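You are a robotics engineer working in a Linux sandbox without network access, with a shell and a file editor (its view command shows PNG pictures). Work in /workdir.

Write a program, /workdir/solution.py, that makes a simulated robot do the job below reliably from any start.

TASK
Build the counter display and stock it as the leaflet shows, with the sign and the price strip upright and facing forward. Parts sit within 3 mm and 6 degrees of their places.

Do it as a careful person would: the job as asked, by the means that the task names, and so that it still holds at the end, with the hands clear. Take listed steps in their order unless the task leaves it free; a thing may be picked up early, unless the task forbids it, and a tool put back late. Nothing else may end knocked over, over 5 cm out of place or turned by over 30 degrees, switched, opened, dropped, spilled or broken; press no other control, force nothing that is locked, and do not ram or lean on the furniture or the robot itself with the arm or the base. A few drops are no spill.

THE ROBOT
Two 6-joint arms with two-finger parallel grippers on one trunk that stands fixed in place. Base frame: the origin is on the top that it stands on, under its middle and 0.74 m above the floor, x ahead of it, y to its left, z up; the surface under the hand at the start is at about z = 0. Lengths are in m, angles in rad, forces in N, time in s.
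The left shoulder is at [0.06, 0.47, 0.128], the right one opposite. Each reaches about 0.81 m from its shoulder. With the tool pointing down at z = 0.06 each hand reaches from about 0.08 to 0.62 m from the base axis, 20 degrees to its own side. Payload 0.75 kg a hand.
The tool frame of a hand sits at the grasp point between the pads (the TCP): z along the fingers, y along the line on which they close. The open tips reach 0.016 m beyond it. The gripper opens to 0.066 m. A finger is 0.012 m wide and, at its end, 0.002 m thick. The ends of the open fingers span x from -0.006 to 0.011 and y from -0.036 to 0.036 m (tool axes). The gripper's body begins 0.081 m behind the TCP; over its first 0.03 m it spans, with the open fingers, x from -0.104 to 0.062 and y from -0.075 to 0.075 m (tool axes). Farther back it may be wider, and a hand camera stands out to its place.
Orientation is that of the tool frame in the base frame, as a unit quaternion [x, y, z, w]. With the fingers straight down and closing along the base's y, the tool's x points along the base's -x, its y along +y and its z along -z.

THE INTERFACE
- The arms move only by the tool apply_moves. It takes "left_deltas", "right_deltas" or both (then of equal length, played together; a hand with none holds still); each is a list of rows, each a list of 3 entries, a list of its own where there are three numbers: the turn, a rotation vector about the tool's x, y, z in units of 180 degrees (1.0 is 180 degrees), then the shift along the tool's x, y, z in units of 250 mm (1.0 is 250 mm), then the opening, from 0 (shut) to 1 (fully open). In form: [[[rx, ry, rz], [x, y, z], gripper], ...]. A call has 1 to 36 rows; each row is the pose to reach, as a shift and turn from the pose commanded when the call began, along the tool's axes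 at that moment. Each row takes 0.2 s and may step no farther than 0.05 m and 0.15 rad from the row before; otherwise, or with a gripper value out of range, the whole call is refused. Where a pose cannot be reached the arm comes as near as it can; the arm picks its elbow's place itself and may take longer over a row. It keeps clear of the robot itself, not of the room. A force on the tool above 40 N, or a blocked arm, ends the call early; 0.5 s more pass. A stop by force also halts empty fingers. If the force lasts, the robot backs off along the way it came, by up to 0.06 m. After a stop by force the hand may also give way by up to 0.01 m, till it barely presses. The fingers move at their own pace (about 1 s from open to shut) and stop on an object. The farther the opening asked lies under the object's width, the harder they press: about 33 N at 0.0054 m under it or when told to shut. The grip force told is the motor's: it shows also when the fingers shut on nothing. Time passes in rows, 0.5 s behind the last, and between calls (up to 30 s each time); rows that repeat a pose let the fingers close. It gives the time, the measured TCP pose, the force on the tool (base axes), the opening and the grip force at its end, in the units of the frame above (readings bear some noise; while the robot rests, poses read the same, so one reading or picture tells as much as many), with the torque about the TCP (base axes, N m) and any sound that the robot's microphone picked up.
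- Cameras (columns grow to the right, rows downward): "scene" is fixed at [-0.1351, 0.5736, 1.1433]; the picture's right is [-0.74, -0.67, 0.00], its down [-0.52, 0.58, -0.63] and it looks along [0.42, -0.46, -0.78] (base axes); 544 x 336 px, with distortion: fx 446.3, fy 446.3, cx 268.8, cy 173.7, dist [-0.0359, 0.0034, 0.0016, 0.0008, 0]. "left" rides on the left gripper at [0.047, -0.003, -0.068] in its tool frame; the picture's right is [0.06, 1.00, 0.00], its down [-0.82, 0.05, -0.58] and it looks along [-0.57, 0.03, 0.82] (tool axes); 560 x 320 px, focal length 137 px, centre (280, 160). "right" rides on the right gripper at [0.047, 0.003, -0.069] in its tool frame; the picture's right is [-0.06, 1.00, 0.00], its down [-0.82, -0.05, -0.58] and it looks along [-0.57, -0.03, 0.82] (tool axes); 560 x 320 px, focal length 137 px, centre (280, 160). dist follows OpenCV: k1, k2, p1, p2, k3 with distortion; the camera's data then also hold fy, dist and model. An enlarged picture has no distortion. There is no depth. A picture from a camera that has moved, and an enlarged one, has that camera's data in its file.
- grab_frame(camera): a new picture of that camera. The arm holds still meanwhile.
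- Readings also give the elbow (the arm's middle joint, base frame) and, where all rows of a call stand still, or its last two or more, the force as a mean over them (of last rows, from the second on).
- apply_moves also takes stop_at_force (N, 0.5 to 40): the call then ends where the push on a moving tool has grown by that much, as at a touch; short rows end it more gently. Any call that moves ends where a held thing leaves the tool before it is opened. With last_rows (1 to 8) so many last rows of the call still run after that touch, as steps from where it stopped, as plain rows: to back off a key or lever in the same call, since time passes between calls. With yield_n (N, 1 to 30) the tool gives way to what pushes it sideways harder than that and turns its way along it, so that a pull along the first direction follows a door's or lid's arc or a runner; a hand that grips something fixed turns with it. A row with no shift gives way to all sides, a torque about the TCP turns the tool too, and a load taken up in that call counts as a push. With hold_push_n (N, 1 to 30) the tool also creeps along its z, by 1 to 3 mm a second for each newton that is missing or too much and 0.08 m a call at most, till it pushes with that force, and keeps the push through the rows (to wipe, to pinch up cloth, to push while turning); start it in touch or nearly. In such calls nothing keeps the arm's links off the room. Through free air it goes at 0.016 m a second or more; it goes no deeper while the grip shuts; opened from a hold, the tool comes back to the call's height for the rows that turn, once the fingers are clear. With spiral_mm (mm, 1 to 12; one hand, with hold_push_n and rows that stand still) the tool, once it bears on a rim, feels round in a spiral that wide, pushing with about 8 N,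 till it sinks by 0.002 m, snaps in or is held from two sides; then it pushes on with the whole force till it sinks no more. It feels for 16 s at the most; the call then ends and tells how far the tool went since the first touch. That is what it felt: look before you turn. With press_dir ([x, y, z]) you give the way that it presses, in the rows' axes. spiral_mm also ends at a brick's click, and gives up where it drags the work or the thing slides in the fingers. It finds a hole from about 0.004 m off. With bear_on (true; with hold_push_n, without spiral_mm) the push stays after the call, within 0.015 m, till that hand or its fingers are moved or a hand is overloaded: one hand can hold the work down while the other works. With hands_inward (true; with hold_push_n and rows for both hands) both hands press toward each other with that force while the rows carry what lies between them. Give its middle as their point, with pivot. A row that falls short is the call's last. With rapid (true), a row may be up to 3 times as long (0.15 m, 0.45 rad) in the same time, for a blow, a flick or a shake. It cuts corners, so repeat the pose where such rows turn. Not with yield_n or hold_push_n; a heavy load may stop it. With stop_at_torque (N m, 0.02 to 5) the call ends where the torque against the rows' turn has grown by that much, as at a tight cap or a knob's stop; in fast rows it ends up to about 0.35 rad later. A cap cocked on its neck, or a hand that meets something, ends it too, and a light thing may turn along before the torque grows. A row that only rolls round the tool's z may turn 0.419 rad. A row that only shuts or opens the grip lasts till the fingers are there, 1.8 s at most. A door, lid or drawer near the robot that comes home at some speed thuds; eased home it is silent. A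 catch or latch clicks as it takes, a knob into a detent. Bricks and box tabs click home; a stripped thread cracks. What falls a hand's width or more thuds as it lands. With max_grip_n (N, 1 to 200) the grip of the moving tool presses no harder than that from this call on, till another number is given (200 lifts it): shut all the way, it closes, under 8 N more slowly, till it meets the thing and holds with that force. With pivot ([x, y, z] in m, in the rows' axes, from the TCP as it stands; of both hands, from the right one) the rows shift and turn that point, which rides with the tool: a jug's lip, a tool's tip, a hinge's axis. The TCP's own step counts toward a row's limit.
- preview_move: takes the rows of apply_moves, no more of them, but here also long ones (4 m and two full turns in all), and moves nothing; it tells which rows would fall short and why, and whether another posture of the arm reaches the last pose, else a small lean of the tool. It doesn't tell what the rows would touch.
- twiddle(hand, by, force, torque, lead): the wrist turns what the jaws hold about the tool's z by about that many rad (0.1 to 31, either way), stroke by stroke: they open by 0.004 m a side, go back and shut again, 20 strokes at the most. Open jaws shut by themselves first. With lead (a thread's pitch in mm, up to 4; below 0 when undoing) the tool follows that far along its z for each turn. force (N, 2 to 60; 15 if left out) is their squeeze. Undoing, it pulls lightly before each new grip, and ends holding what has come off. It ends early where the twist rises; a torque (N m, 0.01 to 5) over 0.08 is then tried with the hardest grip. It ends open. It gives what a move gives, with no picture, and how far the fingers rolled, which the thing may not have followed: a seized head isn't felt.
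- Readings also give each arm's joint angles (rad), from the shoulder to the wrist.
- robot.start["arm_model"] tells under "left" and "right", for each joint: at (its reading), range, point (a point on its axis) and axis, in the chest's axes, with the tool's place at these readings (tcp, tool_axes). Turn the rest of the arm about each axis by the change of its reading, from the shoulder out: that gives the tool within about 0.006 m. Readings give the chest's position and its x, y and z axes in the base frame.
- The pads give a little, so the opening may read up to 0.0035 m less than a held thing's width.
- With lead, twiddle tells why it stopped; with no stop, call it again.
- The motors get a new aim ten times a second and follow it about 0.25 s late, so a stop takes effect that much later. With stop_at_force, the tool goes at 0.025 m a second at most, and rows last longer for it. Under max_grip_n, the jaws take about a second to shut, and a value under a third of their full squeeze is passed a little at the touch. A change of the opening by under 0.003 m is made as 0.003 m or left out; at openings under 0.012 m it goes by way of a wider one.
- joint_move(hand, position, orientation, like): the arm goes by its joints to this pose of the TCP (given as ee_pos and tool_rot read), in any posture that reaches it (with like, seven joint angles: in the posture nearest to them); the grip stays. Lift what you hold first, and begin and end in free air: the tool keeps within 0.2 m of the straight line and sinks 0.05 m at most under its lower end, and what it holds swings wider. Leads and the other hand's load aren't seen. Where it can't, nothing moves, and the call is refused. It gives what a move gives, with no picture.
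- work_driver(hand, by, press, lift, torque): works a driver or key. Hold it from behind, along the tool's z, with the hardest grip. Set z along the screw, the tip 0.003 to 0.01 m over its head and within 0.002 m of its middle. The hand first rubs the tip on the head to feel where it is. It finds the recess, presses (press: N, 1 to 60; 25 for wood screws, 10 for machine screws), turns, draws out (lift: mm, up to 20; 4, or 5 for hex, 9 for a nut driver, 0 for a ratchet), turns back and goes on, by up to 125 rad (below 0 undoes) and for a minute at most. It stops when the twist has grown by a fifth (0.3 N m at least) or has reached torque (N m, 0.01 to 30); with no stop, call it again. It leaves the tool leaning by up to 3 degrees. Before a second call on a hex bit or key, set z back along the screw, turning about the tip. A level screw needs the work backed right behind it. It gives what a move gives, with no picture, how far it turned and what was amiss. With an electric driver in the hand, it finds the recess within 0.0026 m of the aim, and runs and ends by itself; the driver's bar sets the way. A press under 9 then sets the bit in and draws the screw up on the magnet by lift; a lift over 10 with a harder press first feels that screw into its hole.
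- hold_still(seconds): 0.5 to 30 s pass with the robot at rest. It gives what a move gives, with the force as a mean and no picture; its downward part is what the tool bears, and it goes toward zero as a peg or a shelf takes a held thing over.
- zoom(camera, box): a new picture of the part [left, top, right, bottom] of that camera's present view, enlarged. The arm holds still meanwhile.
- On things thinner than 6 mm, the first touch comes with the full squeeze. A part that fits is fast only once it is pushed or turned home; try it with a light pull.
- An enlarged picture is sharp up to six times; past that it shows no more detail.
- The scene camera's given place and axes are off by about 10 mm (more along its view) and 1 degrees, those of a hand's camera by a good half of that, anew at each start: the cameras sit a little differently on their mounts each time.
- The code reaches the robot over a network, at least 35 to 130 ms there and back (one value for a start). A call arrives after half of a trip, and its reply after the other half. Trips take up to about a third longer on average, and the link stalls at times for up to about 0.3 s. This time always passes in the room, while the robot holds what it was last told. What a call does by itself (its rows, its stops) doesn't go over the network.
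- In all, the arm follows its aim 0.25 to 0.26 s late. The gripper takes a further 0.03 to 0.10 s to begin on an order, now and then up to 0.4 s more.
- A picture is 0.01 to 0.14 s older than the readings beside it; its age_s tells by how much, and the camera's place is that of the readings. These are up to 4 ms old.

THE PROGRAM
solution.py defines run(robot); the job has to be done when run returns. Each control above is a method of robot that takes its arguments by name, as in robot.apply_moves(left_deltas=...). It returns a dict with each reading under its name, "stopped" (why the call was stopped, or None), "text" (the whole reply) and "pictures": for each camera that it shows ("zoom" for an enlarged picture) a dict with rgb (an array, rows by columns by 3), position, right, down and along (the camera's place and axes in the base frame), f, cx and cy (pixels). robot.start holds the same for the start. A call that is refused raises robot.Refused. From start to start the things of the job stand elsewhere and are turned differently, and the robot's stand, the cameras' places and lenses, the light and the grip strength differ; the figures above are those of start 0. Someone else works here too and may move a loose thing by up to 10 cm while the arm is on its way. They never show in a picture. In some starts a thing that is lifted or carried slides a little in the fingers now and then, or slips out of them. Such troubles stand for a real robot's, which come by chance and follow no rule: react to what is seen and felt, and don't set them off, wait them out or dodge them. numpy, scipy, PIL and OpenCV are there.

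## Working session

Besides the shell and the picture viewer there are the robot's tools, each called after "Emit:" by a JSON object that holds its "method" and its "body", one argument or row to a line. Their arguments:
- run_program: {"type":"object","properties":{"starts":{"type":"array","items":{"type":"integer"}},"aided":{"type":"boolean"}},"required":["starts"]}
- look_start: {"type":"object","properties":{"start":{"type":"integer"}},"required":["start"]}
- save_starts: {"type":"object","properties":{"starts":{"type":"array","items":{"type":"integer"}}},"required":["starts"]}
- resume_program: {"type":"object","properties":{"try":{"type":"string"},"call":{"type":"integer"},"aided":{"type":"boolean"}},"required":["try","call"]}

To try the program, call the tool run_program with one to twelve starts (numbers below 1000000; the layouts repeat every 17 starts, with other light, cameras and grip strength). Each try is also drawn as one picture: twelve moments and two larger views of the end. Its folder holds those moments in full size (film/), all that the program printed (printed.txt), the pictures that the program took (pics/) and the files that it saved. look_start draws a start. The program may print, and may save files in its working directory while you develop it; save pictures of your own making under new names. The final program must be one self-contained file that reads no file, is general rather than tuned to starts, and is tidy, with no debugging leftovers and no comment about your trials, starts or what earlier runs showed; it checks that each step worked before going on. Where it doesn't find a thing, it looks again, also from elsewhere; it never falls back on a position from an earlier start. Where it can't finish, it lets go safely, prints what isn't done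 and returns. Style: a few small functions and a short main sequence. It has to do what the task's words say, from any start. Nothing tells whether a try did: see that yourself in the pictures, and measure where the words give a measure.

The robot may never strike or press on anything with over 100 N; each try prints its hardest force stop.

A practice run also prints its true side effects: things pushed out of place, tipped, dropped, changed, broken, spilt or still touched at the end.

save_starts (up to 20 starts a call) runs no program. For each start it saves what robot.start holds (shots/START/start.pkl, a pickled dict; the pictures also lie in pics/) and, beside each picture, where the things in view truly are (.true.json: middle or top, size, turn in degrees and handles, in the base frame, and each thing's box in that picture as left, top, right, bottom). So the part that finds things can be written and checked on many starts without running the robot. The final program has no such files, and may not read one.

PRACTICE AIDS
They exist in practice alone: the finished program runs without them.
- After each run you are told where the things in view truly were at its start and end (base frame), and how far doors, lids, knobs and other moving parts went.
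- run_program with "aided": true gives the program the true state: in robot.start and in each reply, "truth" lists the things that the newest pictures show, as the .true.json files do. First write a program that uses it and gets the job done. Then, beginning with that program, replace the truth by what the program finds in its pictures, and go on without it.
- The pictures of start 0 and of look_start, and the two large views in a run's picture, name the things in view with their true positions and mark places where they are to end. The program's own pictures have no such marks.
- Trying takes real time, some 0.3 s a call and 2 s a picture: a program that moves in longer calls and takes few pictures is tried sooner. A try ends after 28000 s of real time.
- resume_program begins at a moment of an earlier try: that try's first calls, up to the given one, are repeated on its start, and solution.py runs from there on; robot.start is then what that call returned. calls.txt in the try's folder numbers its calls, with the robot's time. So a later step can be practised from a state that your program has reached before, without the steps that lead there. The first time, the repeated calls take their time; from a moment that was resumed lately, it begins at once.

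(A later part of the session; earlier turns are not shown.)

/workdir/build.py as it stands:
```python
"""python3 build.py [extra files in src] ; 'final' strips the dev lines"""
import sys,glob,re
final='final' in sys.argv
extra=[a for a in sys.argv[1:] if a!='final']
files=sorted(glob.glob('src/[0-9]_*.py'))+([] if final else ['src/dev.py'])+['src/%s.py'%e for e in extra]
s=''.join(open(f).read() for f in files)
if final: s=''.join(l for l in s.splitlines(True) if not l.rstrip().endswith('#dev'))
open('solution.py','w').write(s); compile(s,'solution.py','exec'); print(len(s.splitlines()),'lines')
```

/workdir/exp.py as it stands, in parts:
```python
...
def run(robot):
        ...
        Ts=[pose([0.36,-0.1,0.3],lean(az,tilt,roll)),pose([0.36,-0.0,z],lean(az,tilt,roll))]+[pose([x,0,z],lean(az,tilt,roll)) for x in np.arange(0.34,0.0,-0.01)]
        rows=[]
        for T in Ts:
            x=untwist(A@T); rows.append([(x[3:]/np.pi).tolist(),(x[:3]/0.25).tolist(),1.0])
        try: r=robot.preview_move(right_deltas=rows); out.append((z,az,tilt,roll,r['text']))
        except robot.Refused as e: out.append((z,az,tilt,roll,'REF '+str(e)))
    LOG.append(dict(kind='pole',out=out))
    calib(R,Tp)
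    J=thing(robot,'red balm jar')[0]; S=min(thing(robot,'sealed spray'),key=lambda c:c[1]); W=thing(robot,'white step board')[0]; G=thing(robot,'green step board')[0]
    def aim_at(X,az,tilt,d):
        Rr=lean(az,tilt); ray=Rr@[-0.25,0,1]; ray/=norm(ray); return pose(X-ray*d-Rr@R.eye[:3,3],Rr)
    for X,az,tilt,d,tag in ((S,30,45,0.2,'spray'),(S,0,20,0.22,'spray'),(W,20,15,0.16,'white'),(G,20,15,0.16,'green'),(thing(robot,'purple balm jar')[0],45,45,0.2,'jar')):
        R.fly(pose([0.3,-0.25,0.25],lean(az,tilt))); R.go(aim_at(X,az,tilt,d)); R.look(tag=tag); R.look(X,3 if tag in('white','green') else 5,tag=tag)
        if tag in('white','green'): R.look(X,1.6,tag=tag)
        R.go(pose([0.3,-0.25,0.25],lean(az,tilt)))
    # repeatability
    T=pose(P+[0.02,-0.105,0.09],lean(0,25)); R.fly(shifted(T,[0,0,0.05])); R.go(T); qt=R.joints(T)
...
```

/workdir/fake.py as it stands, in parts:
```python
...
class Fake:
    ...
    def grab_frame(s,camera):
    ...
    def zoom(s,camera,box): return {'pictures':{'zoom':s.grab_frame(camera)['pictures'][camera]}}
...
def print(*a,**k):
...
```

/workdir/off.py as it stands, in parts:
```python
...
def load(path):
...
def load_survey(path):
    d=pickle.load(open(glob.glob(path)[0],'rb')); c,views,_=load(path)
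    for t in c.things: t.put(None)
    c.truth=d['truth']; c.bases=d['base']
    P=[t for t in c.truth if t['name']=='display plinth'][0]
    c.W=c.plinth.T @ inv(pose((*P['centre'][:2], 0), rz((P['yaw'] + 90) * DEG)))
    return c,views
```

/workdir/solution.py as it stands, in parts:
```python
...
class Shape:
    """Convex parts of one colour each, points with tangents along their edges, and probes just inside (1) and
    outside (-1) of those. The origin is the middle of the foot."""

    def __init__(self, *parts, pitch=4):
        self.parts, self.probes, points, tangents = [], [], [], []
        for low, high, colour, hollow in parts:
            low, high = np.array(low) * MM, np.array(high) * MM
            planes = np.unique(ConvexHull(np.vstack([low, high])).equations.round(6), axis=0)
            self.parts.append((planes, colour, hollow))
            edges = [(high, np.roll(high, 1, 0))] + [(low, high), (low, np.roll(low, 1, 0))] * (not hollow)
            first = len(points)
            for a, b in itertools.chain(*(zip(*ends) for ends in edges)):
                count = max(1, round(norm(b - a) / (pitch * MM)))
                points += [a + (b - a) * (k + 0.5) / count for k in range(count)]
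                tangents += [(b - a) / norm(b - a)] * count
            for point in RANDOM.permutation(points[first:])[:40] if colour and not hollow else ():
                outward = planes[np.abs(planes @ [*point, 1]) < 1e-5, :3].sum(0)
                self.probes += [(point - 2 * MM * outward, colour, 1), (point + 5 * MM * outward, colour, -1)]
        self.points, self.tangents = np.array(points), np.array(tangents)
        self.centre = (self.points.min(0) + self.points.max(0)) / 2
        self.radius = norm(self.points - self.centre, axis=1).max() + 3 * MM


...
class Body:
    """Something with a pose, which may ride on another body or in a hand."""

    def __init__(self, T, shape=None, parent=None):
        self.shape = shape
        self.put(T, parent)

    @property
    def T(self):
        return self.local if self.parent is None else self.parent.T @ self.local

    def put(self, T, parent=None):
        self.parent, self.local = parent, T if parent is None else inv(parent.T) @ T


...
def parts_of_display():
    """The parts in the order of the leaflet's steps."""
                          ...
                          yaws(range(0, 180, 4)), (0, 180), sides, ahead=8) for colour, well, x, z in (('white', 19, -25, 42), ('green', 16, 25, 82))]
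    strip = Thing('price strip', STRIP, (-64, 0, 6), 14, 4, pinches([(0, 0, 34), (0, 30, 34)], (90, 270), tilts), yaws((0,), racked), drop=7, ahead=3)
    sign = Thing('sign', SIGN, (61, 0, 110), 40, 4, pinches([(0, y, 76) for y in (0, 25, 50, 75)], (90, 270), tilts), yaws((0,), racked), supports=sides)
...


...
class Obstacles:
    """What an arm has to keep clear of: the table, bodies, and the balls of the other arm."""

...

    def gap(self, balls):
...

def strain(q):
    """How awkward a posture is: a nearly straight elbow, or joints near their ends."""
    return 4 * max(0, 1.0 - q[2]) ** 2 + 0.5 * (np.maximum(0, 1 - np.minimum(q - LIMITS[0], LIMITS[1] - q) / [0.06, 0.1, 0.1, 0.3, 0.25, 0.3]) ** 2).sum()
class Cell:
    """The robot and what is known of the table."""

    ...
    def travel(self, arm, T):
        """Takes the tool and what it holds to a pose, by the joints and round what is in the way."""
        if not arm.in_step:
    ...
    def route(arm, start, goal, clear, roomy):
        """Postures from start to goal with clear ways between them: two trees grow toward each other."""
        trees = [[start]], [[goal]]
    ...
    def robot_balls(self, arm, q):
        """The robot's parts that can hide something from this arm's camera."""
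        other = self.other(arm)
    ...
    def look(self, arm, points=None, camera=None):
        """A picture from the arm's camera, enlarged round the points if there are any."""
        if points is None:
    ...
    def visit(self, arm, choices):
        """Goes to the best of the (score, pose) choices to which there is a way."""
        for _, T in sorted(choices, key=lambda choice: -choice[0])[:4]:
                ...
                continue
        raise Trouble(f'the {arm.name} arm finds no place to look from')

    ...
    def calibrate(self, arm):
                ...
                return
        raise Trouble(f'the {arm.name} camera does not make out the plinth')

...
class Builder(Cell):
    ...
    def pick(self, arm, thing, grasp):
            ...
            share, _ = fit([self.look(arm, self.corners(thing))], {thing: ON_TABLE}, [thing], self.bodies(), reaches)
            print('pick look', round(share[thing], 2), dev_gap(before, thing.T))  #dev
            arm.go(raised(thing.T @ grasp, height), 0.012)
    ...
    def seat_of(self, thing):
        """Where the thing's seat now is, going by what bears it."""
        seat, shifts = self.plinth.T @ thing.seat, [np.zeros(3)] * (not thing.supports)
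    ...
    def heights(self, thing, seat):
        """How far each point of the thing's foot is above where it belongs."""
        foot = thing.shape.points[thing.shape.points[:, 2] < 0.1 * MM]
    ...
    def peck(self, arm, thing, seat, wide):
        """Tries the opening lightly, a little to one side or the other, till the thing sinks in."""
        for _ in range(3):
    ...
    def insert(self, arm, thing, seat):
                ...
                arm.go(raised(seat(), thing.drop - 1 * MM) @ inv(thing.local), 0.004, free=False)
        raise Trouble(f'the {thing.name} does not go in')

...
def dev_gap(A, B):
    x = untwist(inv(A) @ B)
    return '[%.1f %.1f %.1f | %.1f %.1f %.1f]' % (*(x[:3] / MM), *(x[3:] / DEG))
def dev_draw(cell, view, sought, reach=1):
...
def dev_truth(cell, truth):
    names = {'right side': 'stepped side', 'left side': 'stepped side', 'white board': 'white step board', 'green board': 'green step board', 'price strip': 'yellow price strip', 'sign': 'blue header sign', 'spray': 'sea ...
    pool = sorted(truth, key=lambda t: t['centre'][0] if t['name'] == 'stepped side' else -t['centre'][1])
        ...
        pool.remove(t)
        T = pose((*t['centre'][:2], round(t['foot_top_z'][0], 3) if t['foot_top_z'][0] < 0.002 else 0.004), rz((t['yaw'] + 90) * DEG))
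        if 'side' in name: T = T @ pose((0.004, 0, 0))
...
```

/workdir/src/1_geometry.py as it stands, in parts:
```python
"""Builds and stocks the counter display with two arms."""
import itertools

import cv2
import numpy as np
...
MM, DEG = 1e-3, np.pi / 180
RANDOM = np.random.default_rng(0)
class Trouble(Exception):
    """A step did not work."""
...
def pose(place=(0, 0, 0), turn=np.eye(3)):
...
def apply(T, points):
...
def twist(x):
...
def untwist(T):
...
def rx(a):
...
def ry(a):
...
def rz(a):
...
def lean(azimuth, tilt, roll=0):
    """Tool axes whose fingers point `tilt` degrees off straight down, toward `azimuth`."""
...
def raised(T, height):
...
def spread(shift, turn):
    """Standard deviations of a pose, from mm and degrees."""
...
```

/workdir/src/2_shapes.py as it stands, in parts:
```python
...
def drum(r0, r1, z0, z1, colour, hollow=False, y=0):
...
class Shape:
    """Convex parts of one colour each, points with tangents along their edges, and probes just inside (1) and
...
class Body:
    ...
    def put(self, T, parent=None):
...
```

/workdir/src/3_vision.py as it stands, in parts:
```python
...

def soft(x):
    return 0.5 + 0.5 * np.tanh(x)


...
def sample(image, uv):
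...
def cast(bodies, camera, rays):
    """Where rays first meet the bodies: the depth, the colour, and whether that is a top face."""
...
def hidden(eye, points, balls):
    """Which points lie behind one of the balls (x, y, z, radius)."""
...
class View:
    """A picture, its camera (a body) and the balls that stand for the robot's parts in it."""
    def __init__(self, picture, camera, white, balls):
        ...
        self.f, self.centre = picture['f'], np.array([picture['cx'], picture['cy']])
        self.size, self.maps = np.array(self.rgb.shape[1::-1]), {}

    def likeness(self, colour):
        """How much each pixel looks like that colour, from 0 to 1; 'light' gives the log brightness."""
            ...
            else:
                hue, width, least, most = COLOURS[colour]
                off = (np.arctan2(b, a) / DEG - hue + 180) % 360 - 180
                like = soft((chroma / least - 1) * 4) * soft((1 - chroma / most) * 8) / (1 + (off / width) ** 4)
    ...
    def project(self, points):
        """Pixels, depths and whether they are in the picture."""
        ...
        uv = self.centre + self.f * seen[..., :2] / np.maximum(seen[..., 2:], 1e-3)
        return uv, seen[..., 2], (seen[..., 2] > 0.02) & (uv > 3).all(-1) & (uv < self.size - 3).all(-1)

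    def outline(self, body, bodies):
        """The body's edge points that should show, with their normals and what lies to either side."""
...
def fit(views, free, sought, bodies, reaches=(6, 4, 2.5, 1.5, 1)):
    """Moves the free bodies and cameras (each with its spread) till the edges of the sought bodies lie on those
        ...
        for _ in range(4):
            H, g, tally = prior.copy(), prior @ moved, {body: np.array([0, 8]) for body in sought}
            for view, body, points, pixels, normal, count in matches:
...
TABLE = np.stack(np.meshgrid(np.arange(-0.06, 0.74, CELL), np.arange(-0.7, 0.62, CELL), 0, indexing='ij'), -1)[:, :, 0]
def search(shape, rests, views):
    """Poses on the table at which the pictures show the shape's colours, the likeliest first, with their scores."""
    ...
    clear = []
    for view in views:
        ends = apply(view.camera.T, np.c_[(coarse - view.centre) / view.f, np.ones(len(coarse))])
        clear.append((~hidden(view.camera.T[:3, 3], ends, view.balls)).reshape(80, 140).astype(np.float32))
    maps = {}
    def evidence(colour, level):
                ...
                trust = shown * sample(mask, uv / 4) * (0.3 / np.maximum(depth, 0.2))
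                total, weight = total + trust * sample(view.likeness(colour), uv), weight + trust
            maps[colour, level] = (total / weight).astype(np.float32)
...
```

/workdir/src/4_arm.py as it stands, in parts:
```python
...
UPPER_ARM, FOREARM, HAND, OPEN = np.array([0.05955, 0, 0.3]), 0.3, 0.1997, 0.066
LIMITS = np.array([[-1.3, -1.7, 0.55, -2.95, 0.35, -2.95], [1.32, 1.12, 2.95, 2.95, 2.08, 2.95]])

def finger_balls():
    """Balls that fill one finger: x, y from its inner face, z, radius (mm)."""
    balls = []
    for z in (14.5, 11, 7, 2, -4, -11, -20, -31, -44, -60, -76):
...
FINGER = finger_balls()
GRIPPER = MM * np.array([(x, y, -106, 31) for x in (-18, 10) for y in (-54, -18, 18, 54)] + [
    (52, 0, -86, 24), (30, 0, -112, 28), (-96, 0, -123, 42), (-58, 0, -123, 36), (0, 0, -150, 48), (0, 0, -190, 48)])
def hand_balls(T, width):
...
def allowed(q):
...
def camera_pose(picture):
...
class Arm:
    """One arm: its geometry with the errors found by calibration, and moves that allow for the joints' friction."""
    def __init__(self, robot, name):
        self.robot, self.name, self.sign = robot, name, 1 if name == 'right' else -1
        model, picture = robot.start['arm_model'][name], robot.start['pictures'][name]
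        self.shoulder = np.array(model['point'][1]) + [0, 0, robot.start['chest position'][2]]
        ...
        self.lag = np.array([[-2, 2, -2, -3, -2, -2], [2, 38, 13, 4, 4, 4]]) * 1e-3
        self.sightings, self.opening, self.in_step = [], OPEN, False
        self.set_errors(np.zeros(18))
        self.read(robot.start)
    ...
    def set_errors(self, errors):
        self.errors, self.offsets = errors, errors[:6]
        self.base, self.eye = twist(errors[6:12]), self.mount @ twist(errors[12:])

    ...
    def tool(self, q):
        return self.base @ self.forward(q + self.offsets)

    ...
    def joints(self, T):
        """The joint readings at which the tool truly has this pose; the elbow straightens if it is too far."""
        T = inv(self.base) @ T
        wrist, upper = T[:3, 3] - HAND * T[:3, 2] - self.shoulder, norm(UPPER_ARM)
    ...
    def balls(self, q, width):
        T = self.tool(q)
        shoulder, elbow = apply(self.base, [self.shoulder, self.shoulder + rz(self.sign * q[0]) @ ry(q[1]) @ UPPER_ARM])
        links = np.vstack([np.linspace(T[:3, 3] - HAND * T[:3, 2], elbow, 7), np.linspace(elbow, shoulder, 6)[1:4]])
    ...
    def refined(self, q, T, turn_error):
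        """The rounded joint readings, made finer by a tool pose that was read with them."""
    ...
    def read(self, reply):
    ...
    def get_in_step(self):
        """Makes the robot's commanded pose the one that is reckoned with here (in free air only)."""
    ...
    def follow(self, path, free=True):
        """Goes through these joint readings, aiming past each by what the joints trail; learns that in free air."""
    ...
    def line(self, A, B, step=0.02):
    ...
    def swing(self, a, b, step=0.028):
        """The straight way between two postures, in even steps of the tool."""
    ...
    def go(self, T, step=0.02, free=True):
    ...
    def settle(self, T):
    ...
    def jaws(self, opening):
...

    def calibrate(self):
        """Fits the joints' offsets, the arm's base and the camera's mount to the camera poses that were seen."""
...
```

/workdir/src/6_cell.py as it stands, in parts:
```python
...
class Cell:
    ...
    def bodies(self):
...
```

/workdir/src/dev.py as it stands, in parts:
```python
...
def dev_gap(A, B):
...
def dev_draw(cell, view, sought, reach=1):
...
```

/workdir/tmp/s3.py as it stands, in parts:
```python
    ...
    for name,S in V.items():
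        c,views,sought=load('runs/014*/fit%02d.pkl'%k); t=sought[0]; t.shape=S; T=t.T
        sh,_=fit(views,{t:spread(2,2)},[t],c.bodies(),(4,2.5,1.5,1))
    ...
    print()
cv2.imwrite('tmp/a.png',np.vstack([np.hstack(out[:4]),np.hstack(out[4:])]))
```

```bash
cd /workdir; cat > tmp/s4.py <<'E'
exec(open('off.py').read())
def make(p,t):
    r,rf,z0,l0,l1,sh,cr,c0,c1,kr,k1=p
    return Shape(drum(rf,r,0,z0,'bottle'),drum(r,r,z0,l0,'bottle'),drum(r,r,l0,l1,'blue'),drum(r,r,l1,sh,'bottle'),drum(r,8,sh,43,None),drum(cr,cr,c0,c1,'lime'),drum(kr,kr,c1,k1,'lime'),pitch=2.5)
def makej(p,t):
    r0,z0,r1,z1,r2,z2,top=p; col=t.name.split()[0]
    return Shape(drum(r0,r0,0,z0,None),drum(r1,r1,z0,z1,col),drum(r1,r2,z1,top,col),pitch=2.5)
def ev(p,show=False):
    tot=[]
    for (c,views,sought),T in zip(sets,T0):
        t=sought[0]; t.shape=make(p,t); t.put(T); views=views[1::2] or views
        sh,_=fit(views,{t:spread(2,2)},[t],c.bodies(),(2.5,1.2,0.7)); tot.append(sh[t])
    if show: print(np.array(tot))
    return np.mean(tot)
def opt(p,idx,small):
  best=ev(p,True); print(best)
  for step in (1,0.4):
    for i in idx:
        for d in (step,-step):
            while 1:
                q=p.copy(); q[i]+=d*(0.4 if i in small else 1); v=ev(q)
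                if v>best+0.002: p,best=q,v
                else: break
    print(p,best)
  ev(p,True)
sets=[load('runs/014*/fit%02d.pkl'%k) for k in range(31,47)]; T0=[raised(s[2][0].T,0.001) for s in sets]
opt(np.array([15,12.5,2.7,15.5,24.5,35,10.1,43.5,56.5,8.2,78.]),(1,2,3,4,6,7,8,9,0),(0,6,9))
sets=[load('runs/014*/fit%02d.pkl'%k) for k in range(51,63)]; T0=[s[2][0].T for s in sets]
ims=[dev_draw(s[0],s[1][-1],s[2][:1])[:,260:860] for s in sets[2::4]+sets[1::4]]
cv2.imwrite('tmp/a.png',np.vstack([np.hstack(ims[:3]),np.hstack(ims[3:])]))
E
time python3 - < tmp/s4.py
```

```text
[0.7  0.72 0.66 0.62 0.7  0.72 0.78 0.71 0.67 0.71 0.56 0.32 0.71 0.73 0.65 0.61]
0.6611671627128483
[15.  12.5  2.7 15.5 24.5 35.  10.1 43.5 56.5  8.2 78. ] 0.6611671627128483
[15.  12.5  2.7 15.5 24.5 35.  10.1 43.5 56.5  8.2 78. ] 0.6611671627128483
[0.7  0.72 0.66 0.62 0.7  0.72 0.78 0.71 0.67 0.71 0.56 0.32 0.71 0.73 0.65 0.61]
real	1m0.352s
user	1m58.274s
sys	0m0.184s
```

View /workdir/tmp/a.png

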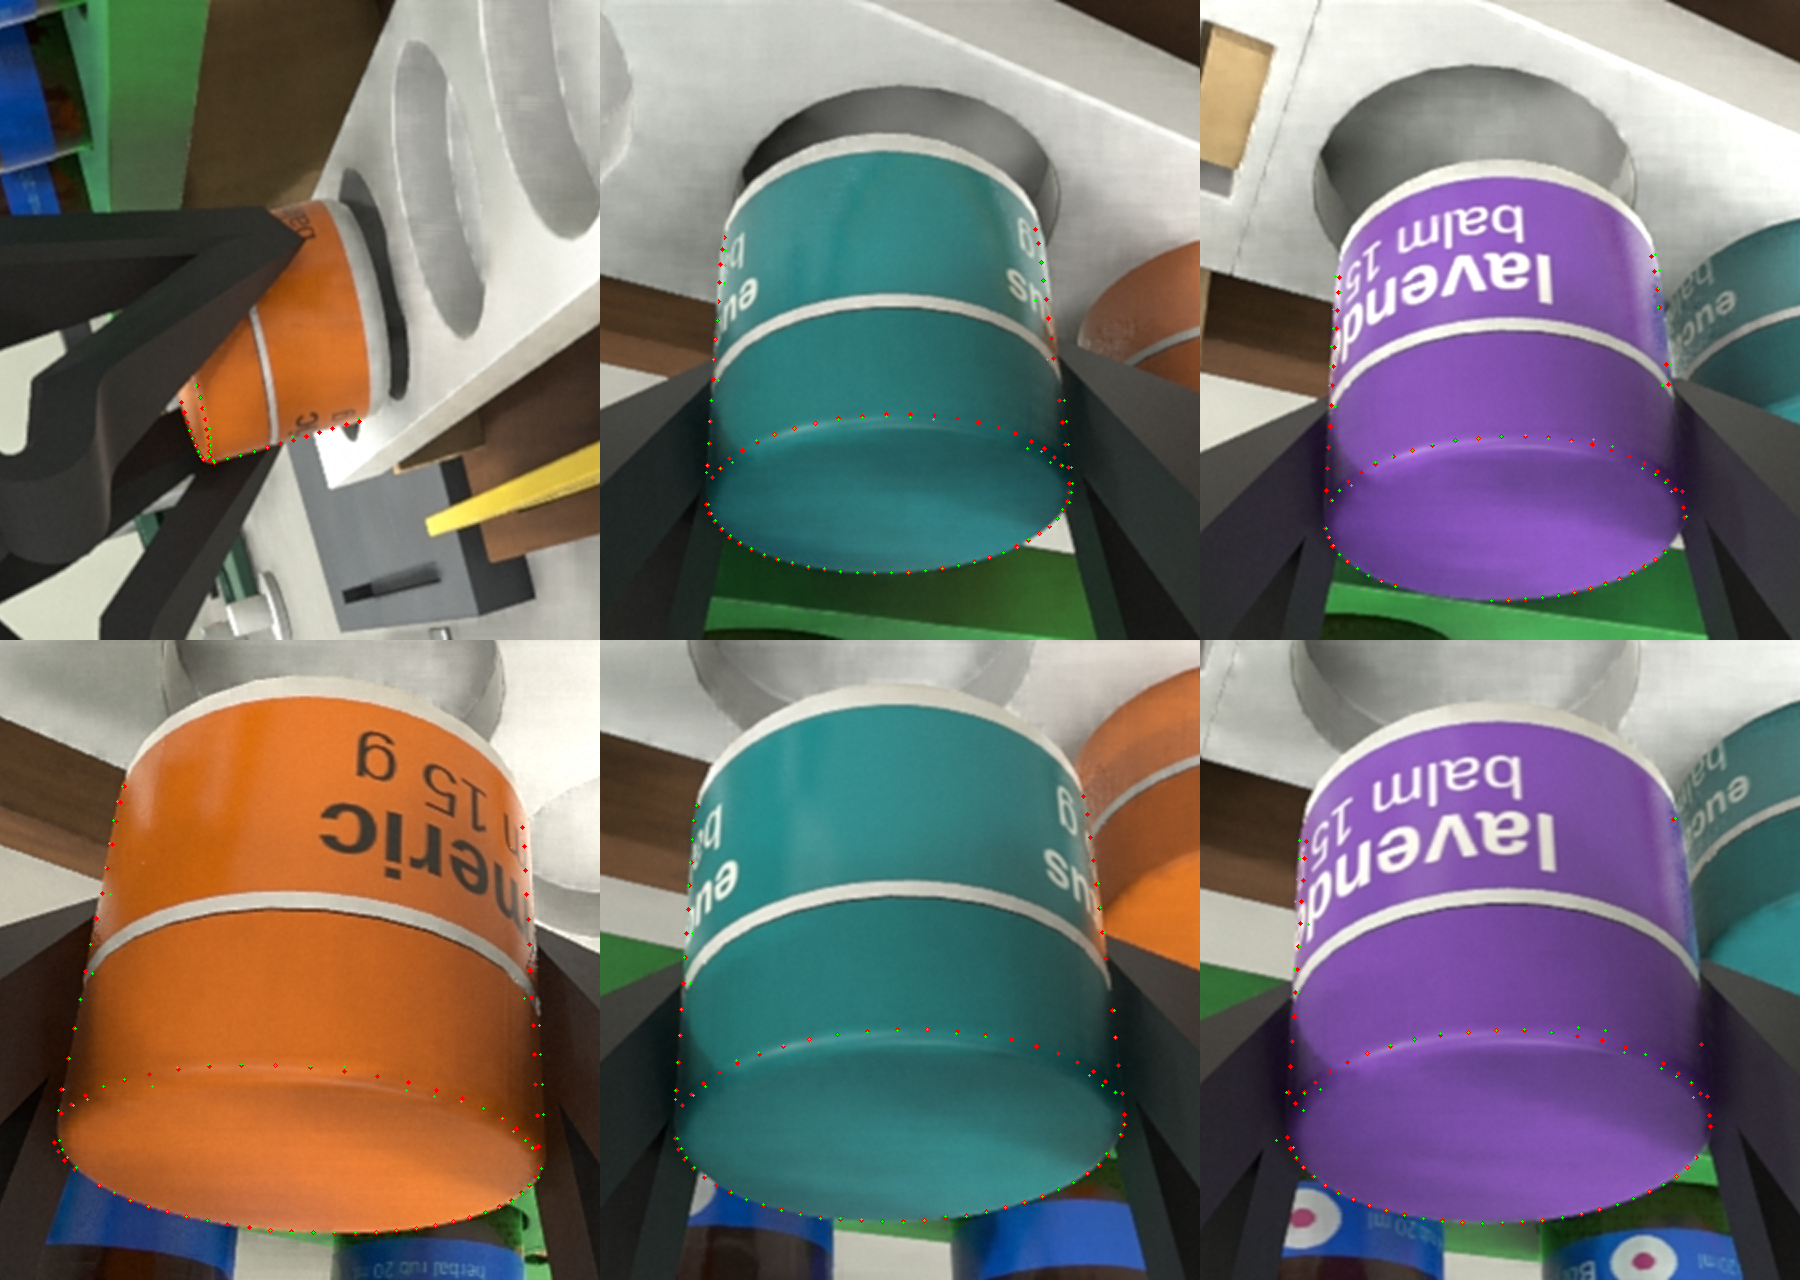

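```bash
cd /workdir; python3 - <<'E'
s=open('tmp/s4.py').read()
s=s[:s.index("sets=[load('runs/014*/fit%02d.pkl'%k) for k in range(31,47)]")]
s+='''
def make(p,t):
    r,z0,z1,z2,rl,z3,rt=p; col=t.name.split()[0]
    return Shape(drum(r,r,0,z0,'white'),drum(r,r,z0,z1,col),drum(r,r,z1,z2,'white'),drum(rl,rl,z2,z3,col),pitch=2.5)
sets=[load('runs/014*/fit%02d.pkl'%k) for k in range(51,63)]; T0=[s[2][0].T for s in sets]
opt(np.array([17.8,3.5,21.5,23.2,18,33.5,0]),(1,2,3,5,0,4),(0,4))
ims=[dev_draw(s[0],s[1][-1],s[2][:1])[:,260:860] for s in sets[2::4]+sets[1::4]]
cv2.imwrite('tmp/a.png',cv2.resize(np.vstack([np.hstack(ims[:3]),np.hstack(ims[3:])]),None,fx=.7,fy=.7,interpolation=cv2.INTER_AREA))
print([dev_gap(T,s[2][0].T) for T,s in zip(T0,sets)][2::4])
'''
open('tmp/s5.py','w').write(s)
E
python3 - < tmp/s5.py
```

```text
[0.62 0.67 0.62 0.66 0.45 0.61 0.64 0.7  0.59 0.62 0.58 0.64]
0.6178343467749645
[17.8  4.5 21.5 23.2 18.  34.5  0. ] 0.7373353370729879
[17.96  4.5  21.5  23.2  18.   34.5   0.  ] 0.7449851214326212
[0.69 0.79 0.74 0.78 0.68 0.76 0.75 0.74 0.72 0.81 0.75 0.74]
['[-0.1 -0.2 -0.7 | -0.5 1.0 -0.5]', '[-0.6 0.5 -0.3 | 0.9 0.9 -1.6]', '[-0.1 0.1 -0.8 | -0.2 0.1 -0.4]']
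```

View /workdir/tmp/a.png

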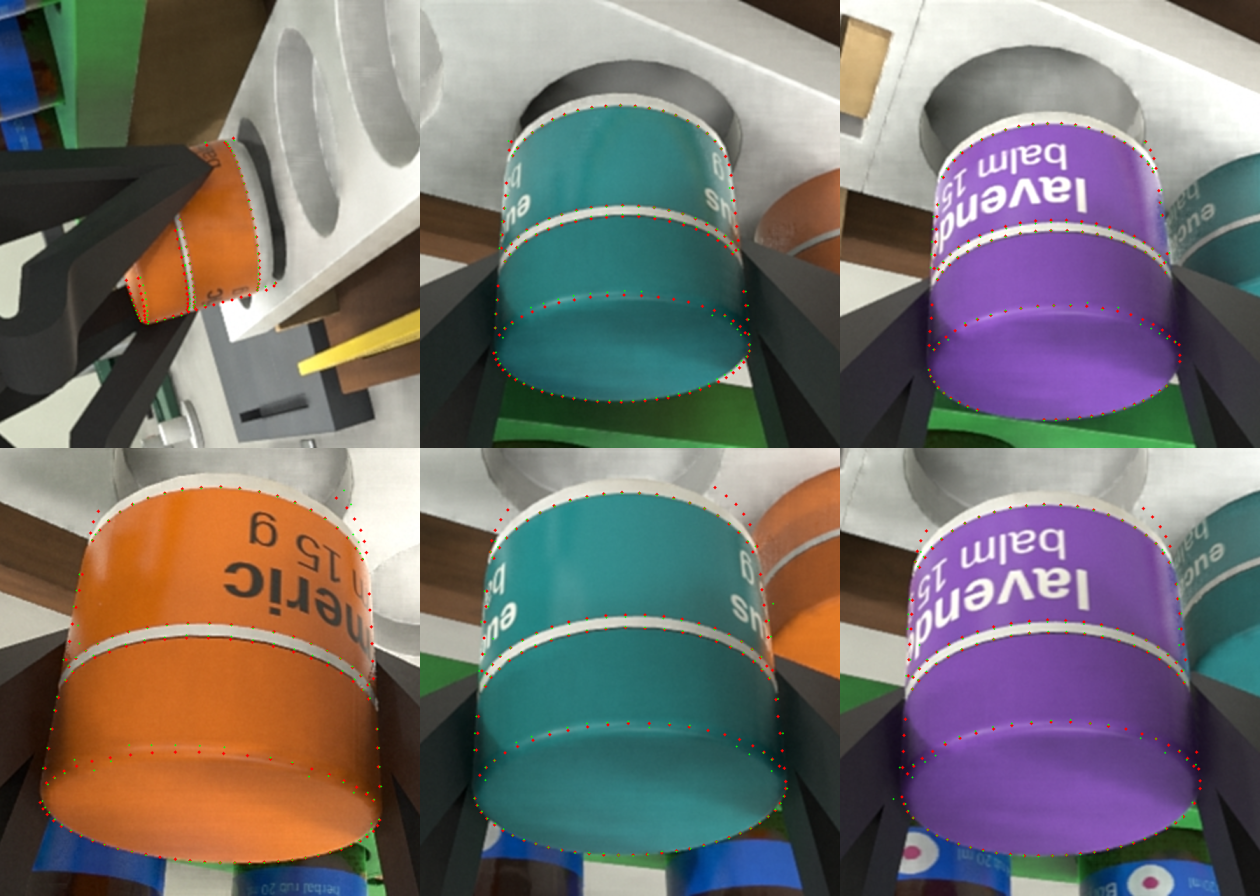

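```bash
cd /workdir; cp -r src old/src_0 ; cat > src/2_shapes.py <<'E'


# ---------------------------------------------------------------- shapes of the things (mm)

def box(x0, x1, y0, y1, z0, z1, colour=None, hollow=False):
    ring = [(x0, y0), (x1, y0), (x1, y1), (x0, y1)]
    return [(*p, z0) for p in ring], [(*p, z1) for p in ring], colour, hollow


def drum(r0, r1, z0, z1, colour=None, hollow=False, y=0):
    angles = np.arange(28) * np.pi / 14
    low, high = ([(r * np.cos(a), y + r * np.sin(a), z) for a in angles] for r, z in ((r0, z0), (r1, z1)))
    return low, high, colour, hollow


class Shape:
    """Convex parts of one colour each, points with tangents along their edges, and probes just inside (1) and
    outside (-1) of those. The origin is the middle of the foot."""

    def __init__(self, *parts, pitch=4):
        self.parts, self.probes, points, tangents = [], [], [], []
        for low, high, colour, hollow in parts:
            low, high = np.array(low) * MM, np.array(high) * MM
            planes = np.unique(ConvexHull(np.vstack([low, high])).equations.round(6), axis=0)
            self.parts.append((planes, colour, hollow))
            edges = [(high, np.roll(high, 1, 0))] + [(low, high), (low, np.roll(low, 1, 0))] * (not hollow)
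            first = len(points)
            for a, b in itertools.chain(*(zip(*ends) for ends in edges)):
                count = max(1, round(norm(b - a) / (pitch * MM)))
                points += [a + (b - a) * (k + 0.5) / count for k in range(count)]
                tangents += [(b - a) / norm(b - a)] * count
            if colour not in (None, 'bottle') and not hollow and high[0, 2] - low[0, 2] > 5 * MM:
                for point in RANDOM.permutation(points[first:])[:40]:
                    outward = planes[np.abs(planes @ [*point, 1]) < 1e-5, :3].sum(0)
                    self.probes += [(point - 2 * MM * outward, colour, 1), (point + 5 * MM * outward, colour, -1)]
        self.points, self.tangents = np.array(points), np.array(tangents)
        self.centre = (self.points.min(0) + self.points.max(0)) / 2
        self.radius = norm(self.points - self.centre, axis=1).max() + 3 * MM


WELLS = (75, 25, -25, -75)


def board_shape(colour, well):
    return Shape(box(-24, 24, -121, 121, 0, 14, colour),
                 *[box(-11, 11, y - 3.6, y + 3.6, 1, 14.05, colour, True) for y in (-105, 105)],
                 *[drum(well, well, 5, 14.05, colour, True, y) for y in WELLS])


def jar_shape(colour):
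    return Shape(drum(17, 18, 0, 3.7, 'white'), drum(18, 18, 3.7, 20.7, colour), drum(18, 18, 20.7, 22.4, 'white'),
                 drum(18, 18, 22.4, 33.7, colour), pitch=2.5)


def leaflet_shape():
    """A board that leans back from its front edge, known by four of its drawings."""
    foot, top = ([(x, -210, z), (193, -210, z), (193, 210, z), (x, 210, z)] for x, z in ((0, 0), (153, 265)))
    shape = Shape((foot, top, None, False), pitch=50)
    for colour, y, z, half in (('green', -152, 65, 38), ('blue', -60, 85, 22), ('blue', -157, 192, 24),
                               ('brown', 150, 165, 32)):
        for k, up in itertools.product(np.linspace(-1, 1, 5), (0, 0, -22, 22)):
            point = np.array([6 + 0.577 * (z + up), y + half * k * (1.4 if up else 1), z + up])
            shape.probes.append((point * MM, colour, -1 if up else 1))
    return shape


PLINTH = Shape(box(-76, 76, -125, 125, 0, 20, 'brown'), box(-66.55, -61.45, -91, 91, 6, 20.05, 'brown', True),
               *[box(-30.6, 60.6, y - 3.6, y + 3.6, 6, 20.05, 'brown', True) for y in (-105, 105)])
SIDE = Shape(*[box(x0, x1, -3, 3, z0, z1, 'wood') for x0, x1, z0, z1 in (
    (-45, 45, 0, 20), (-65, 57, 14, 36), (-50, -30, 30, 49), (-15, 57, 30, 76), (0, 20, 70, 89),
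    (36, 57, 70, 104), (36, 43.5, 100, 144), (48.5, 57, 100, 144))], pitch=3)
SIGN = Shape(box(-2, 2, -115, 115, 0, 85, 'blue'))
STRIP = Shape(box(-2, 2, -90, 90, 0, 36, 'yellow'), pitch=3)
SPRAY = Shape(drum(12.5, 15, 0, 2.7, 'bottle'), drum(15, 15, 2.7, 15.5, 'bottle'), drum(15, 15, 15.5, 24.5, 'blue'),
              drum(15, 15, 24.5, 35, 'bottle'), drum(15, 8, 35, 43), drum(10.1, 10.1, 43.5, 56.5, 'lime'),
              drum(8.2, 8.2, 56.5, 78, 'lime'), pitch=2.5)
LEAFLET = leaflet_shape()
RACK = Shape(box(-110, 160, -135, 135, 0, 18), pitch=50)
POLE = Shape(drum(65, 65, 0, 70), drum(45, 45, 0, 900), pitch=1000)
ARM_BASE = Shape(drum(108, 108, 0, 25), pitch=1000)
NEIGHBOURS = Shape(box(-80, 500, 550, 900, 0, 150), box(-200, 500, -1000, -630, 0, 150), pitch=2000)
UNSEEN = Shape(box(-700, 700, -900, 900, 0, 85), box(-85, 135, 160, 410, 0, 155), pitch=2000)


class Body:
    """Something with a pose, which may ride on another body or in a hand."""

    def __init__(self, T, shape=None, parent=None):
        self.shape = shape
        self.put(T, parent)

    @property
    def T(self):
        return self.local if self.parent is None else self.parent.T @ self.local

    def put(self, T, parent=None):
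        self.parent, self.local = parent, T if parent is None else inv(parent.T) @ T

    def points(self, step=1):
        return apply(self.T, self.shape.points[::step])
E
python3 - <<'E'
p='/workdir/src/3_vision.py'; s=open(p).read()
s=s.replace("""            else:
                hue, width""","""            elif colour == 'pale':
                around = cv2.medianBlur(np.clip(light * 100 + 128, 0, 255).astype(np.uint8), 41) / 100 - 1.28
                like = soft((0.13 - chroma) / 0.04) * soft((light - around - 0.08) / 0.05)
            else:
                hue, width""")
s=s.replace("trust * sample(view.likeness(colour), uv)","trust * sample(view.likeness(colour.replace('white', 'pale')), uv)")
s=s.replace("np.array([0, 8]) for body","np.array([4, 8]) for body")
s=s.replace("""    for view in views:
        view.maps.clear()
""","")
open(p,'w').write(s)
p='/workdir/src/1_geometry.py'; s=open(p).read()
s=s.replace("import itertools\n","import itertools\nfrom collections import namedtuple\n")
open(p,'w').write(s)
E
cat > src/5_things.py <<'E'


# ---------------------------------------------------------------- the parts and how to hold them

PINCH = np.array([2.7, 0, 10]) * MM
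Grasp = namedtuple('Grasp', 'T width cost')


def pinches(width, points, azimuths, tilts):
    """Grasps, in a thing's axes, that pinch it at one of the points (mm); the first point is the best."""
    grasps = []
    for point, azimuth, tilt in itertools.product(np.array(points) * MM, azimuths, tilts):
        T = pose(point, lean(azimuth, tilt)) @ pose(-PINCH)
        grasps.append(Grasp(T, width * MM, 1.2 * (1 + T[2, 2]) + 0.3 * (tilt > 0) + 8 * norm(point - np.array(points[0]) * MM)))
    return grasps


def yaws(degrees):
    return [pose(turn=rz(a * DEG)) for a in degrees]


def resting(shape, degrees, turn=np.eye(3), level=0):
    """Poses in which the shape, so turned, rests at that level (mm) with its middle over the origin."""
    T = pose(turn=turn) @ pose(-shape.centre)
    return [yaw @ raised(T, level * MM - apply(T, shape.points)[:, 2].min()) for yaw in yaws(degrees)]


class Thing(Body):
    """A part of the display. Its seat is in the plinth's axes. It comes to it from `ahead` in front and sinks in by
    `depth`, the last `drop` by itself (all in mm). It may rest in each of the groups of poses; `alike` are the
    turns that leave it the same."""

    def __init__(self, name, shape, seat, depth, grasps, rests, alike=(0,), supports=(), drop=0, ahead=0):
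        super().__init__(None, shape)
        self.name, self.seat, self.supports = name, pose(np.array(seat) * MM), supports
        self.depth, self.drop, self.ahead = depth * MM, drop * MM, ahead * MM
        self.grasps, self.rests, self.alike, self.round = grasps, rests, yaws(alike), len(alike) > 2
        self.found, self.done, self.troubles = False, False, 0
        self.home = self.grip = None


def parts_of_display():
    """The parts in the order of the leaflet's steps."""
    tilts, all_round, square = range(-60, 61, 10), range(0, 360, 10), np.arange(-9, 10, 3)

    def side(name, y):
        grasps = pinches(6, [(8, 0, 60), (-3, 0, 50), (-20, 0, 28)], (0, 180), range(-70, 71, 10))
        rests = [resting(SIDE, 90 + square, level=4)] + [resting(SIDE, range(0, 360, 6), rx(a * DEG)) for a in (90, -90)]
        return Thing(f'{name} side', SIDE, (15, y, 6), 14, grasps, rests)

    def board(colour, well, x, z):
        shape, grasps = board_shape(colour, well), pinches(48, [(0, 0, 10.5)], (90,), range(-40, 41, 5))
        rests = [resting(shape, range(0, 180, 3))]
        return Thing(f'{colour} board', shape, (x, 0, z), 13, grasps, rests, (0, 180), sides, ahead=8)

    def plate(name, shape, seat, depth, points, **more):
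        rests = [resting(shape, square, level=4), resting(shape, range(0, 180, 3), ry(90 * DEG))]
        return Thing(name, shape, seat, depth, pinches(4, points, (90, 270), tilts), rests, **more)

    def good(name, shape, seat, width, height, shelf, ahead):
        rests = [resting(shape, (0,)), resting(shape, all_round, ry(90 * DEG))]
        return Thing(name, shape, seat, 9, pinches(width, [(0, 0, height)], (0,), tilts), rests, all_round, [shelf], ahead=ahead)

    sides = [side('right', -105), side('left', 105)]
    white, green = board('white', 19, -25, 42), board('green', 16, 25, 82)
    return [*sides, white, green,
            plate('price strip', STRIP, (-64, 0, 6), 14, [(0, 0, 34), (0, 30, 34)], drop=7, ahead=3),
            plate('sign', SIGN, (61, 0, 110), 40, [(0, y, 76) for y in (0, 25, 50, 75)], supports=sides),
            *[good('spray', SPRAY, (25, y, 87), 30, 28, green, 0) for y in WELLS],
            *[good(f'{colour} jar', jar_shape(colour), (-25, y, 47), 36, 25, white, 3)
              for colour, y in zip(('red', 'orange', 'teal', 'purple'), WELLS)]]
E
cat > src/6_cell.py <<'E'


# ---------------------------------------------------------------- moving about and looking

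class Obstacles:
    """What an arm has to keep clear of: the table, bodies, and the balls of the other arm."""

    def __init__(self, bodies, balls=np.array([[0, 0, -1, 0]])):
        parts = [planes @ inv(body.T) for body in bodies for planes, _, hollow in body.shape.parts if not hollow]
        self.planes, self.firsts, self.balls = np.vstack(parts), np.cumsum([0] + [len(p) for p in parts[:-1]]), balls

    def gaps(self, points):
        return np.maximum.reduceat(points @ self.planes[:, :3].T + self.planes[:, 3], self.firsts, 1).min(1)

    def gap(self, balls):
        centres = balls[:, :3]
        robot = (cdist(centres, self.balls[:, :3]) - self.balls[:, 3]).min(1) - 0.01
        return (np.minimum(np.minimum(self.gaps(centres), robot), centres[:, 2]) - balls[:, 3]).min()


def strain(q):
    """How awkward a posture is: a nearly straight elbow, or joints near their ends."""
    room = np.minimum(q - LIMITS[0], LIMITS[1] - q) / [0.06, 0.1, 0.1, 0.3, 0.25, 0.3]
    return 4 * max(0, 1.0 - q[2]) ** 2 + 0.5 * (np.maximum(0, 1 - room) ** 2).sum()


def route(arm, start, goal, clear, roomy):
    """Postures from start to goal with clear ways between them: two trees grow toward each other."""
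    def link(tree, q):
        nearest = sorted(tree, key=lambda way: len(way) + norm(way[-1] - q))[:4]
        return next((way + [q] for way in nearest if clear(way[-1], q)), None)

    if clear(start, goal):
        return [start, goal]
    trees = [[start]], [[goal]]
    for attempt in range(1500):
        reach = 0.03 + attempt * 2e-4
        between = arm.tool(start + (goal - start) * np.clip(RANDOM.uniform(-0.3, 1.3), 0, 1))
        aside = twist(RANDOM.normal(0, np.repeat([reach / 2, reach * 2], 3)))
        q = arm.joints(raised(between, RANDOM.uniform(0, 4 * reach)) @ aside)
        if roomy(q):
            links = [link(tree, q) for tree in trees]
            if all(links):
                return links[0] + links[1][-2::-1]
            for tree, way in zip(trees, links):
                tree += [way] * bool(way)
    raise Trouble(f'there is no clear way for the {arm.name} arm')


class Cell:
    """The robot and what is known of the table."""

    def __init__(self, robot):
        self.robot, self.arms = robot, [Arm(robot, 'left'), Arm(robot, 'right')]
        self.plinth, self.things = Body(None, PLINTH), parts_of_display()
        self.fixtures, self.unseen = {}, True

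    def other(self, arm):
        return self.arms[arm is self.arms[0]]

    def held_by(self, arm):
        return [thing for thing in self.things if thing.parent is arm]

    def bodies(self):
        return [body for body in (self.plinth, *self.things) if body.local is not None]

    def obstacles(self, arm, alone=False, without=None):
        """The other arm counts with room to go up and down, unless it will be out of the way."""
        bodies = [body for body in self.bodies() if body.parent is not arm and body is not without]
        bodies += list(self.fixtures.values()) + [Body(self.plinth.T, UNSEEN)] * self.unseen
        balls = self.other(arm).balls(self.other(arm).q, self.other(arm).width)
        swept = np.vstack([balls + [0, 0, z, 0] for z in (-0.025, 0.035)])
        return Obstacles(bodies) if alone else Obstacles(bodies, swept)

    def travel(self, arm, T):
        """Takes the tool and what it holds to a pose, by the joints and round what is in the way."""
        if not arm.in_step:
            arm.get_in_step()
        start, goal, obstacles = arm.q, arm.joints(T), self.obstacles(arm)
        load = np.vstack([np.zeros((0, 3))] + [apply(t.local, t.shape.points[::7]) for t in self.held_by(arm)])

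        def gap(q):
            carried = np.c_[apply(arm.tool(q), load), np.zeros(len(load))]
            return obstacles.gap(np.vstack([arm.balls(q, arm.width), carried]))

        def clear(a, b):
            for q in RANDOM.permutation(arm.swing(a, b, 0.012)[:-1]):
                away = norm(arm.tool(q)[:3, 3] - ends, axis=1)
                if gap(q) < min(0.02, *(rooms + 0.1 * away)) or not (allowed(q) or away.min() < 0.03):
                    return False
            return True

        ends, rooms = np.array([arm.T[:3, 3], T[:3, 3]]), np.array([gap(start), gap(goal)]) - 1.5 * MM
        way = route(arm, start, goal, clear, lambda q: allowed(q) and gap(q) > 0.025)
        arm.follow([q for a, b in zip(way, way[1:]) for q in arm.swing(a, b)])
        arm.get_in_step()

    def park(self, arm):
        T = pose((0.27, -0.5 * arm.sign, 0.34 if self.held_by(arm) else 0.24), lean(0, 10))
        if norm(arm.T[:3, 3] - T[:3, 3]) > 0.02:
            self.travel(arm, T)

    def robot_balls(self, arm, q):
        """The robot's parts that can hide something from this arm's camera."""
        other = self.other(arm)
        return np.vstack([hand_balls(arm.tool(q), arm.width)[:2 * len(FINGER)], other.balls(other.q, other.width)])

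    def look(self, arm, points=None, camera=None):
        """A picture from the arm's camera, enlarged round the points if there are any."""
        if points is None:
            picture = self.robot.grab_frame(camera=arm.name)['pictures'][arm.name]
        else:
            seen = apply(inv(arm.T @ arm.eye), points)
            uv = np.clip(FRAME / 2 + arm.focal * seen[:, :2] / np.maximum(seen[:, 2:], 0.01), 0, FRAME)
            half = FRAME / 2 * np.clip(((np.ptp(uv, axis=0) + 14) / FRAME).max(), 1 / 5, 1)
            middle = np.clip((uv.min(0) + uv.max(0)) / 2, half, FRAME - half)
            corners = np.r_[middle - half, middle + half].tolist()
            picture = self.robot.zoom(camera=arm.name, box=corners)['pictures']['zoom']
        arm.q = arm.refined(arm.q, camera_pose(picture) @ inv(arm.mount), 0.012)
        return View(picture, camera or Body(arm.T @ arm.eye), arm.white, self.robot_balls(arm, arm.q))

    def viewpoints(self, arm, targets, distances, tilts, count):
        """Random free poses of the tool whose camera sees a target just beside the fingertips, with their views."""
        obstacles = self.obstacles(arm)
        blank = {'rgb': np.zeros((*FRAME[::-1], 3), np.uint8), 'f': arm.focal, 'cx': FRAME[0] / 2, 'cy': FRAME[1] / 2}
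        for target in RANDOM.choice(targets, count):
            R = lean(RANDOM.uniform(0, 360), RANDOM.uniform(*tilts), RANDOM.uniform(-180, 180))
            T = pose(target - R @ (arm.eye[:3, 3] + np.array([-0.15, 0, 0.99]) * RANDOM.uniform(*distances)), R)
            q = arm.joints(T)
            if allowed(q) and strain(q) < 0.6 and obstacles.gap(arm.balls(q, OPEN)) > 0.022:
                yield T, View(blank, Body(T @ arm.eye), arm.white, self.robot_balls(arm, q))

    def visit(self, arm, choices):
        """Goes to the best of the (score, pose) choices to which there is a way."""
        for _, T in sorted(choices, key=lambda choice: -choice[0])[:4]:
            try:
                return self.travel(arm, T)
            except Trouble as trouble:
                print('visit', trouble)  #dev
                continue
        raise Trouble(f'the {arm.name} arm finds no place to look from')


# ---------------------------------------------------------------- getting to know the table

ON_TABLE = spread(np.array([10, 10, 0.3]), np.array([0.1, 0.1, 5]))
LOOSE, CAMERA = spread(1, 0.8), spread(1.5, 0.4)
PLINTH_RESTS = resting(PLINTH, range(-39, 40, 3))


class Surveyor(Cell):
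    """Finds out where the cameras, the fingers and the parts are."""

    def find_plinth(self):
        """A first idea of where the plinth is, which also tells roughly where the leaflets stand."""
        for arm in self.arms * 4:
            T, score = search(PLINTH, PLINTH_RESTS, [self.look(arm)])[0]
            print('plinth', round(score, 2))  #dev
            if score > 0.3:
                break
            arm.go(raised(arm.T, 0.03) @ pose(turn=rz(0.25 * arm.sign)))
        else:
            raise Trouble('the plinth is not to be seen')
        self.plinth.put(T)
        self.fixtures = {'leaflet': Body(T @ pose((0.13, -0.36, 0)), LEAFLET), 'next': Body(T, NEIGHBOURS),
                         'leaflet end': Body(T @ pose((0.13, -0.27, 0)), LEAFLET),
                         'far leaflet': Body(T @ pose((0.15, 0.63, 0)), LEAFLET),
                         'pole': Body(np.eye(4), POLE, self.arms[0].base),
                         **{arm.name: Body(pose(arm.shoulder * [1, 1, 0]), ARM_BASE, arm.base) for arm in self.arms}}

    def sight_plinth(self, arm):
        """From where the plinth shows, learns where the arm's camera is; gives how far off it was reckoned."""
        view = self.look(arm, self.plinth.points(9) if len(arm.sightings) > 3 else None)
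        reckoned = view.camera.T
        for T in [self.plinth.T] + [T for T, _ in search(PLINTH, PLINTH_RESTS, [view])[:3]]:
            view.camera.put(self.plinth.T @ inv(T) @ reckoned)
            share, covariance = fit([view], {view.camera: spread(15, 4)}, [self.plinth], [self.plinth],
                                    (20, 14, 8, 4, 2, 2))
            print('cal', arm.name, round(share[self.plinth], 2), dev_gap(reckoned, view.camera.T))  #dev
            if share[self.plinth] > 0.72:
                arm.calibrate(view.camera.T, covariance)
                return norm((view.camera.T @ inv(reckoned) @ self.plinth.T - self.plinth.T)[:3, 3])
        return np.inf

    def calibrate(self, arm):
        """Looks at the plinth from many sides, till it shows where it is expected."""
        self.sight_plinth(arm)
        self.park(self.other(arm))
        for _ in range(20):
            choices = []
            for T, view in self.viewpoints(arm, [self.plinth.T[:3, 3] + [0, 0, 0.02]], (0.2, 0.32), (0, 50), 500):
                q, shown = arm.joints(T), view.shows(self.plinth.points(25), [self.plinth]).mean()
                novelty = min([norm((q - seen) * [3, 2, 2, 1, 1, 0.5]) for seen, _, _ in arm.sightings] + [1.5])
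                choices.append((shown ** 3 * novelty - 0.03 * norm(q - arm.q), T))
            self.visit(arm, choices)
            if self.sight_plinth(arm) < 4 * MM and len(arm.sightings) >= 9:
                return
        raise Trouble(f'the {arm.name} camera does not make out the plinth')

    def get_ready(self):
        for arm in self.arms:
            arm.sightings = []
        self.find_plinth()
        for arm in self.arms:
            self.calibrate(arm)

    def scan(self):
        """Pictures from places that together show all of the table."""
        def gain(view):
            near = np.minimum(1, 0.35 / norm(points - view.camera.T[:3, 3], axis=1))
            return view.shows(points, self.bodies()) * near ** 3

        points = TABLE[22:180:11, 30:290:11].reshape(-1, 3) + [0, 0, 0.02]
        seen, views, self.unseen = np.zeros(len(points)), [], True
        for arm, count in zip(self.arms[::-1], (6, 4)):
            self.park(self.other(arm))
            for _ in range(0 if self.held_by(arm) else count):
                places = self.viewpoints(arm, points[points[:, 1] * arm.sign < 0.15], (0.28, 0.42), (0, 30), 500)
                self.visit(arm, [((gain(view) * 0.3 ** seen).sum(), T) for T, view in places])
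                views.append(self.look(arm))
                seen += gain(views[-1])
        self.unseen = False
        return views

    def match(self, body, T, views):
        """Fits the body from that pose on; gives the share of its edges that the views show, and the pose."""
        body.put(T, body.parent)
        return fit(views, {body: ON_TABLE}, [body], self.bodies(), (9, 5, 3))[0][body], body.T

    def seek(self, body, rests, views, taken=()):
        """Finds the body where its colours show and no body that is already found stands."""
        before, best = body.local, (0, None)
        for group in rests:
            free = [T for T, score in search(body.shape, group, views) if score > 0.1 and not
                    (taken and Obstacles(taken).gaps(apply(T, body.shape.points[::9] * 0.9 + body.shape.centre * 0.1)).min() < 0)]
            for T in free[:2]:
                best = max(best, self.match(body, T, views), key=lambda result: result[0])
                print('   seek', getattr(body, 'name', 'plinth'), round(best[0], 2), T[:3, 3].round(3))  #dev
                if best[0] > 0.6:
                    break
            if best[0] > 0.6:
                break
        body.local = best[1] if best[0] > 0.35 else before
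        return best[0] > 0.35

    def survey(self):
        """Finds the plinth, the parts that are not yet in place, the rack and the leaflet."""
        views = self.scan()
        dev_survey(self, views)  #dev
        self.locate(views)
        dev_located(self, views)  #dev

    def locate(self, views):
        loose = [thing for thing in self.things if not thing.done and thing.parent not in self.arms]
        before = self.plinth.T
        if self.match(self.plinth, before, views)[0] < 0.3 and not self.seek(self.plinth, [PLINTH_RESTS], views):
            self.plinth.put(before)
            raise Trouble('the plinth is not where it was')
        for thing in loose:
            thing.found = thing.local is not None and self.match(thing, thing.T, views)[0] > 0.45
        for thing in loose:
            if not thing.found:
                thing.put(None)
                thing.found = self.seek(thing, thing.rests, views, [self.plinth] + [t for t in self.things if t.found])
        found = [thing for thing in loose if thing.found]
        fit(views, {view.camera: CAMERA for view in views} | {thing: ON_TABLE / 3 for thing in found},
            [self.plinth, *found], self.bodies(), (4, 2))
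        for shape in (SIDE, SPRAY):
            twins = [thing for thing in found if thing.shape is shape and thing.parent is None]
            for thing, T in zip(twins, sorted([twin.T for twin in twins], key=lambda T: 0.3 * T[0, 3] - T[1, 3])):
                thing.put(T)
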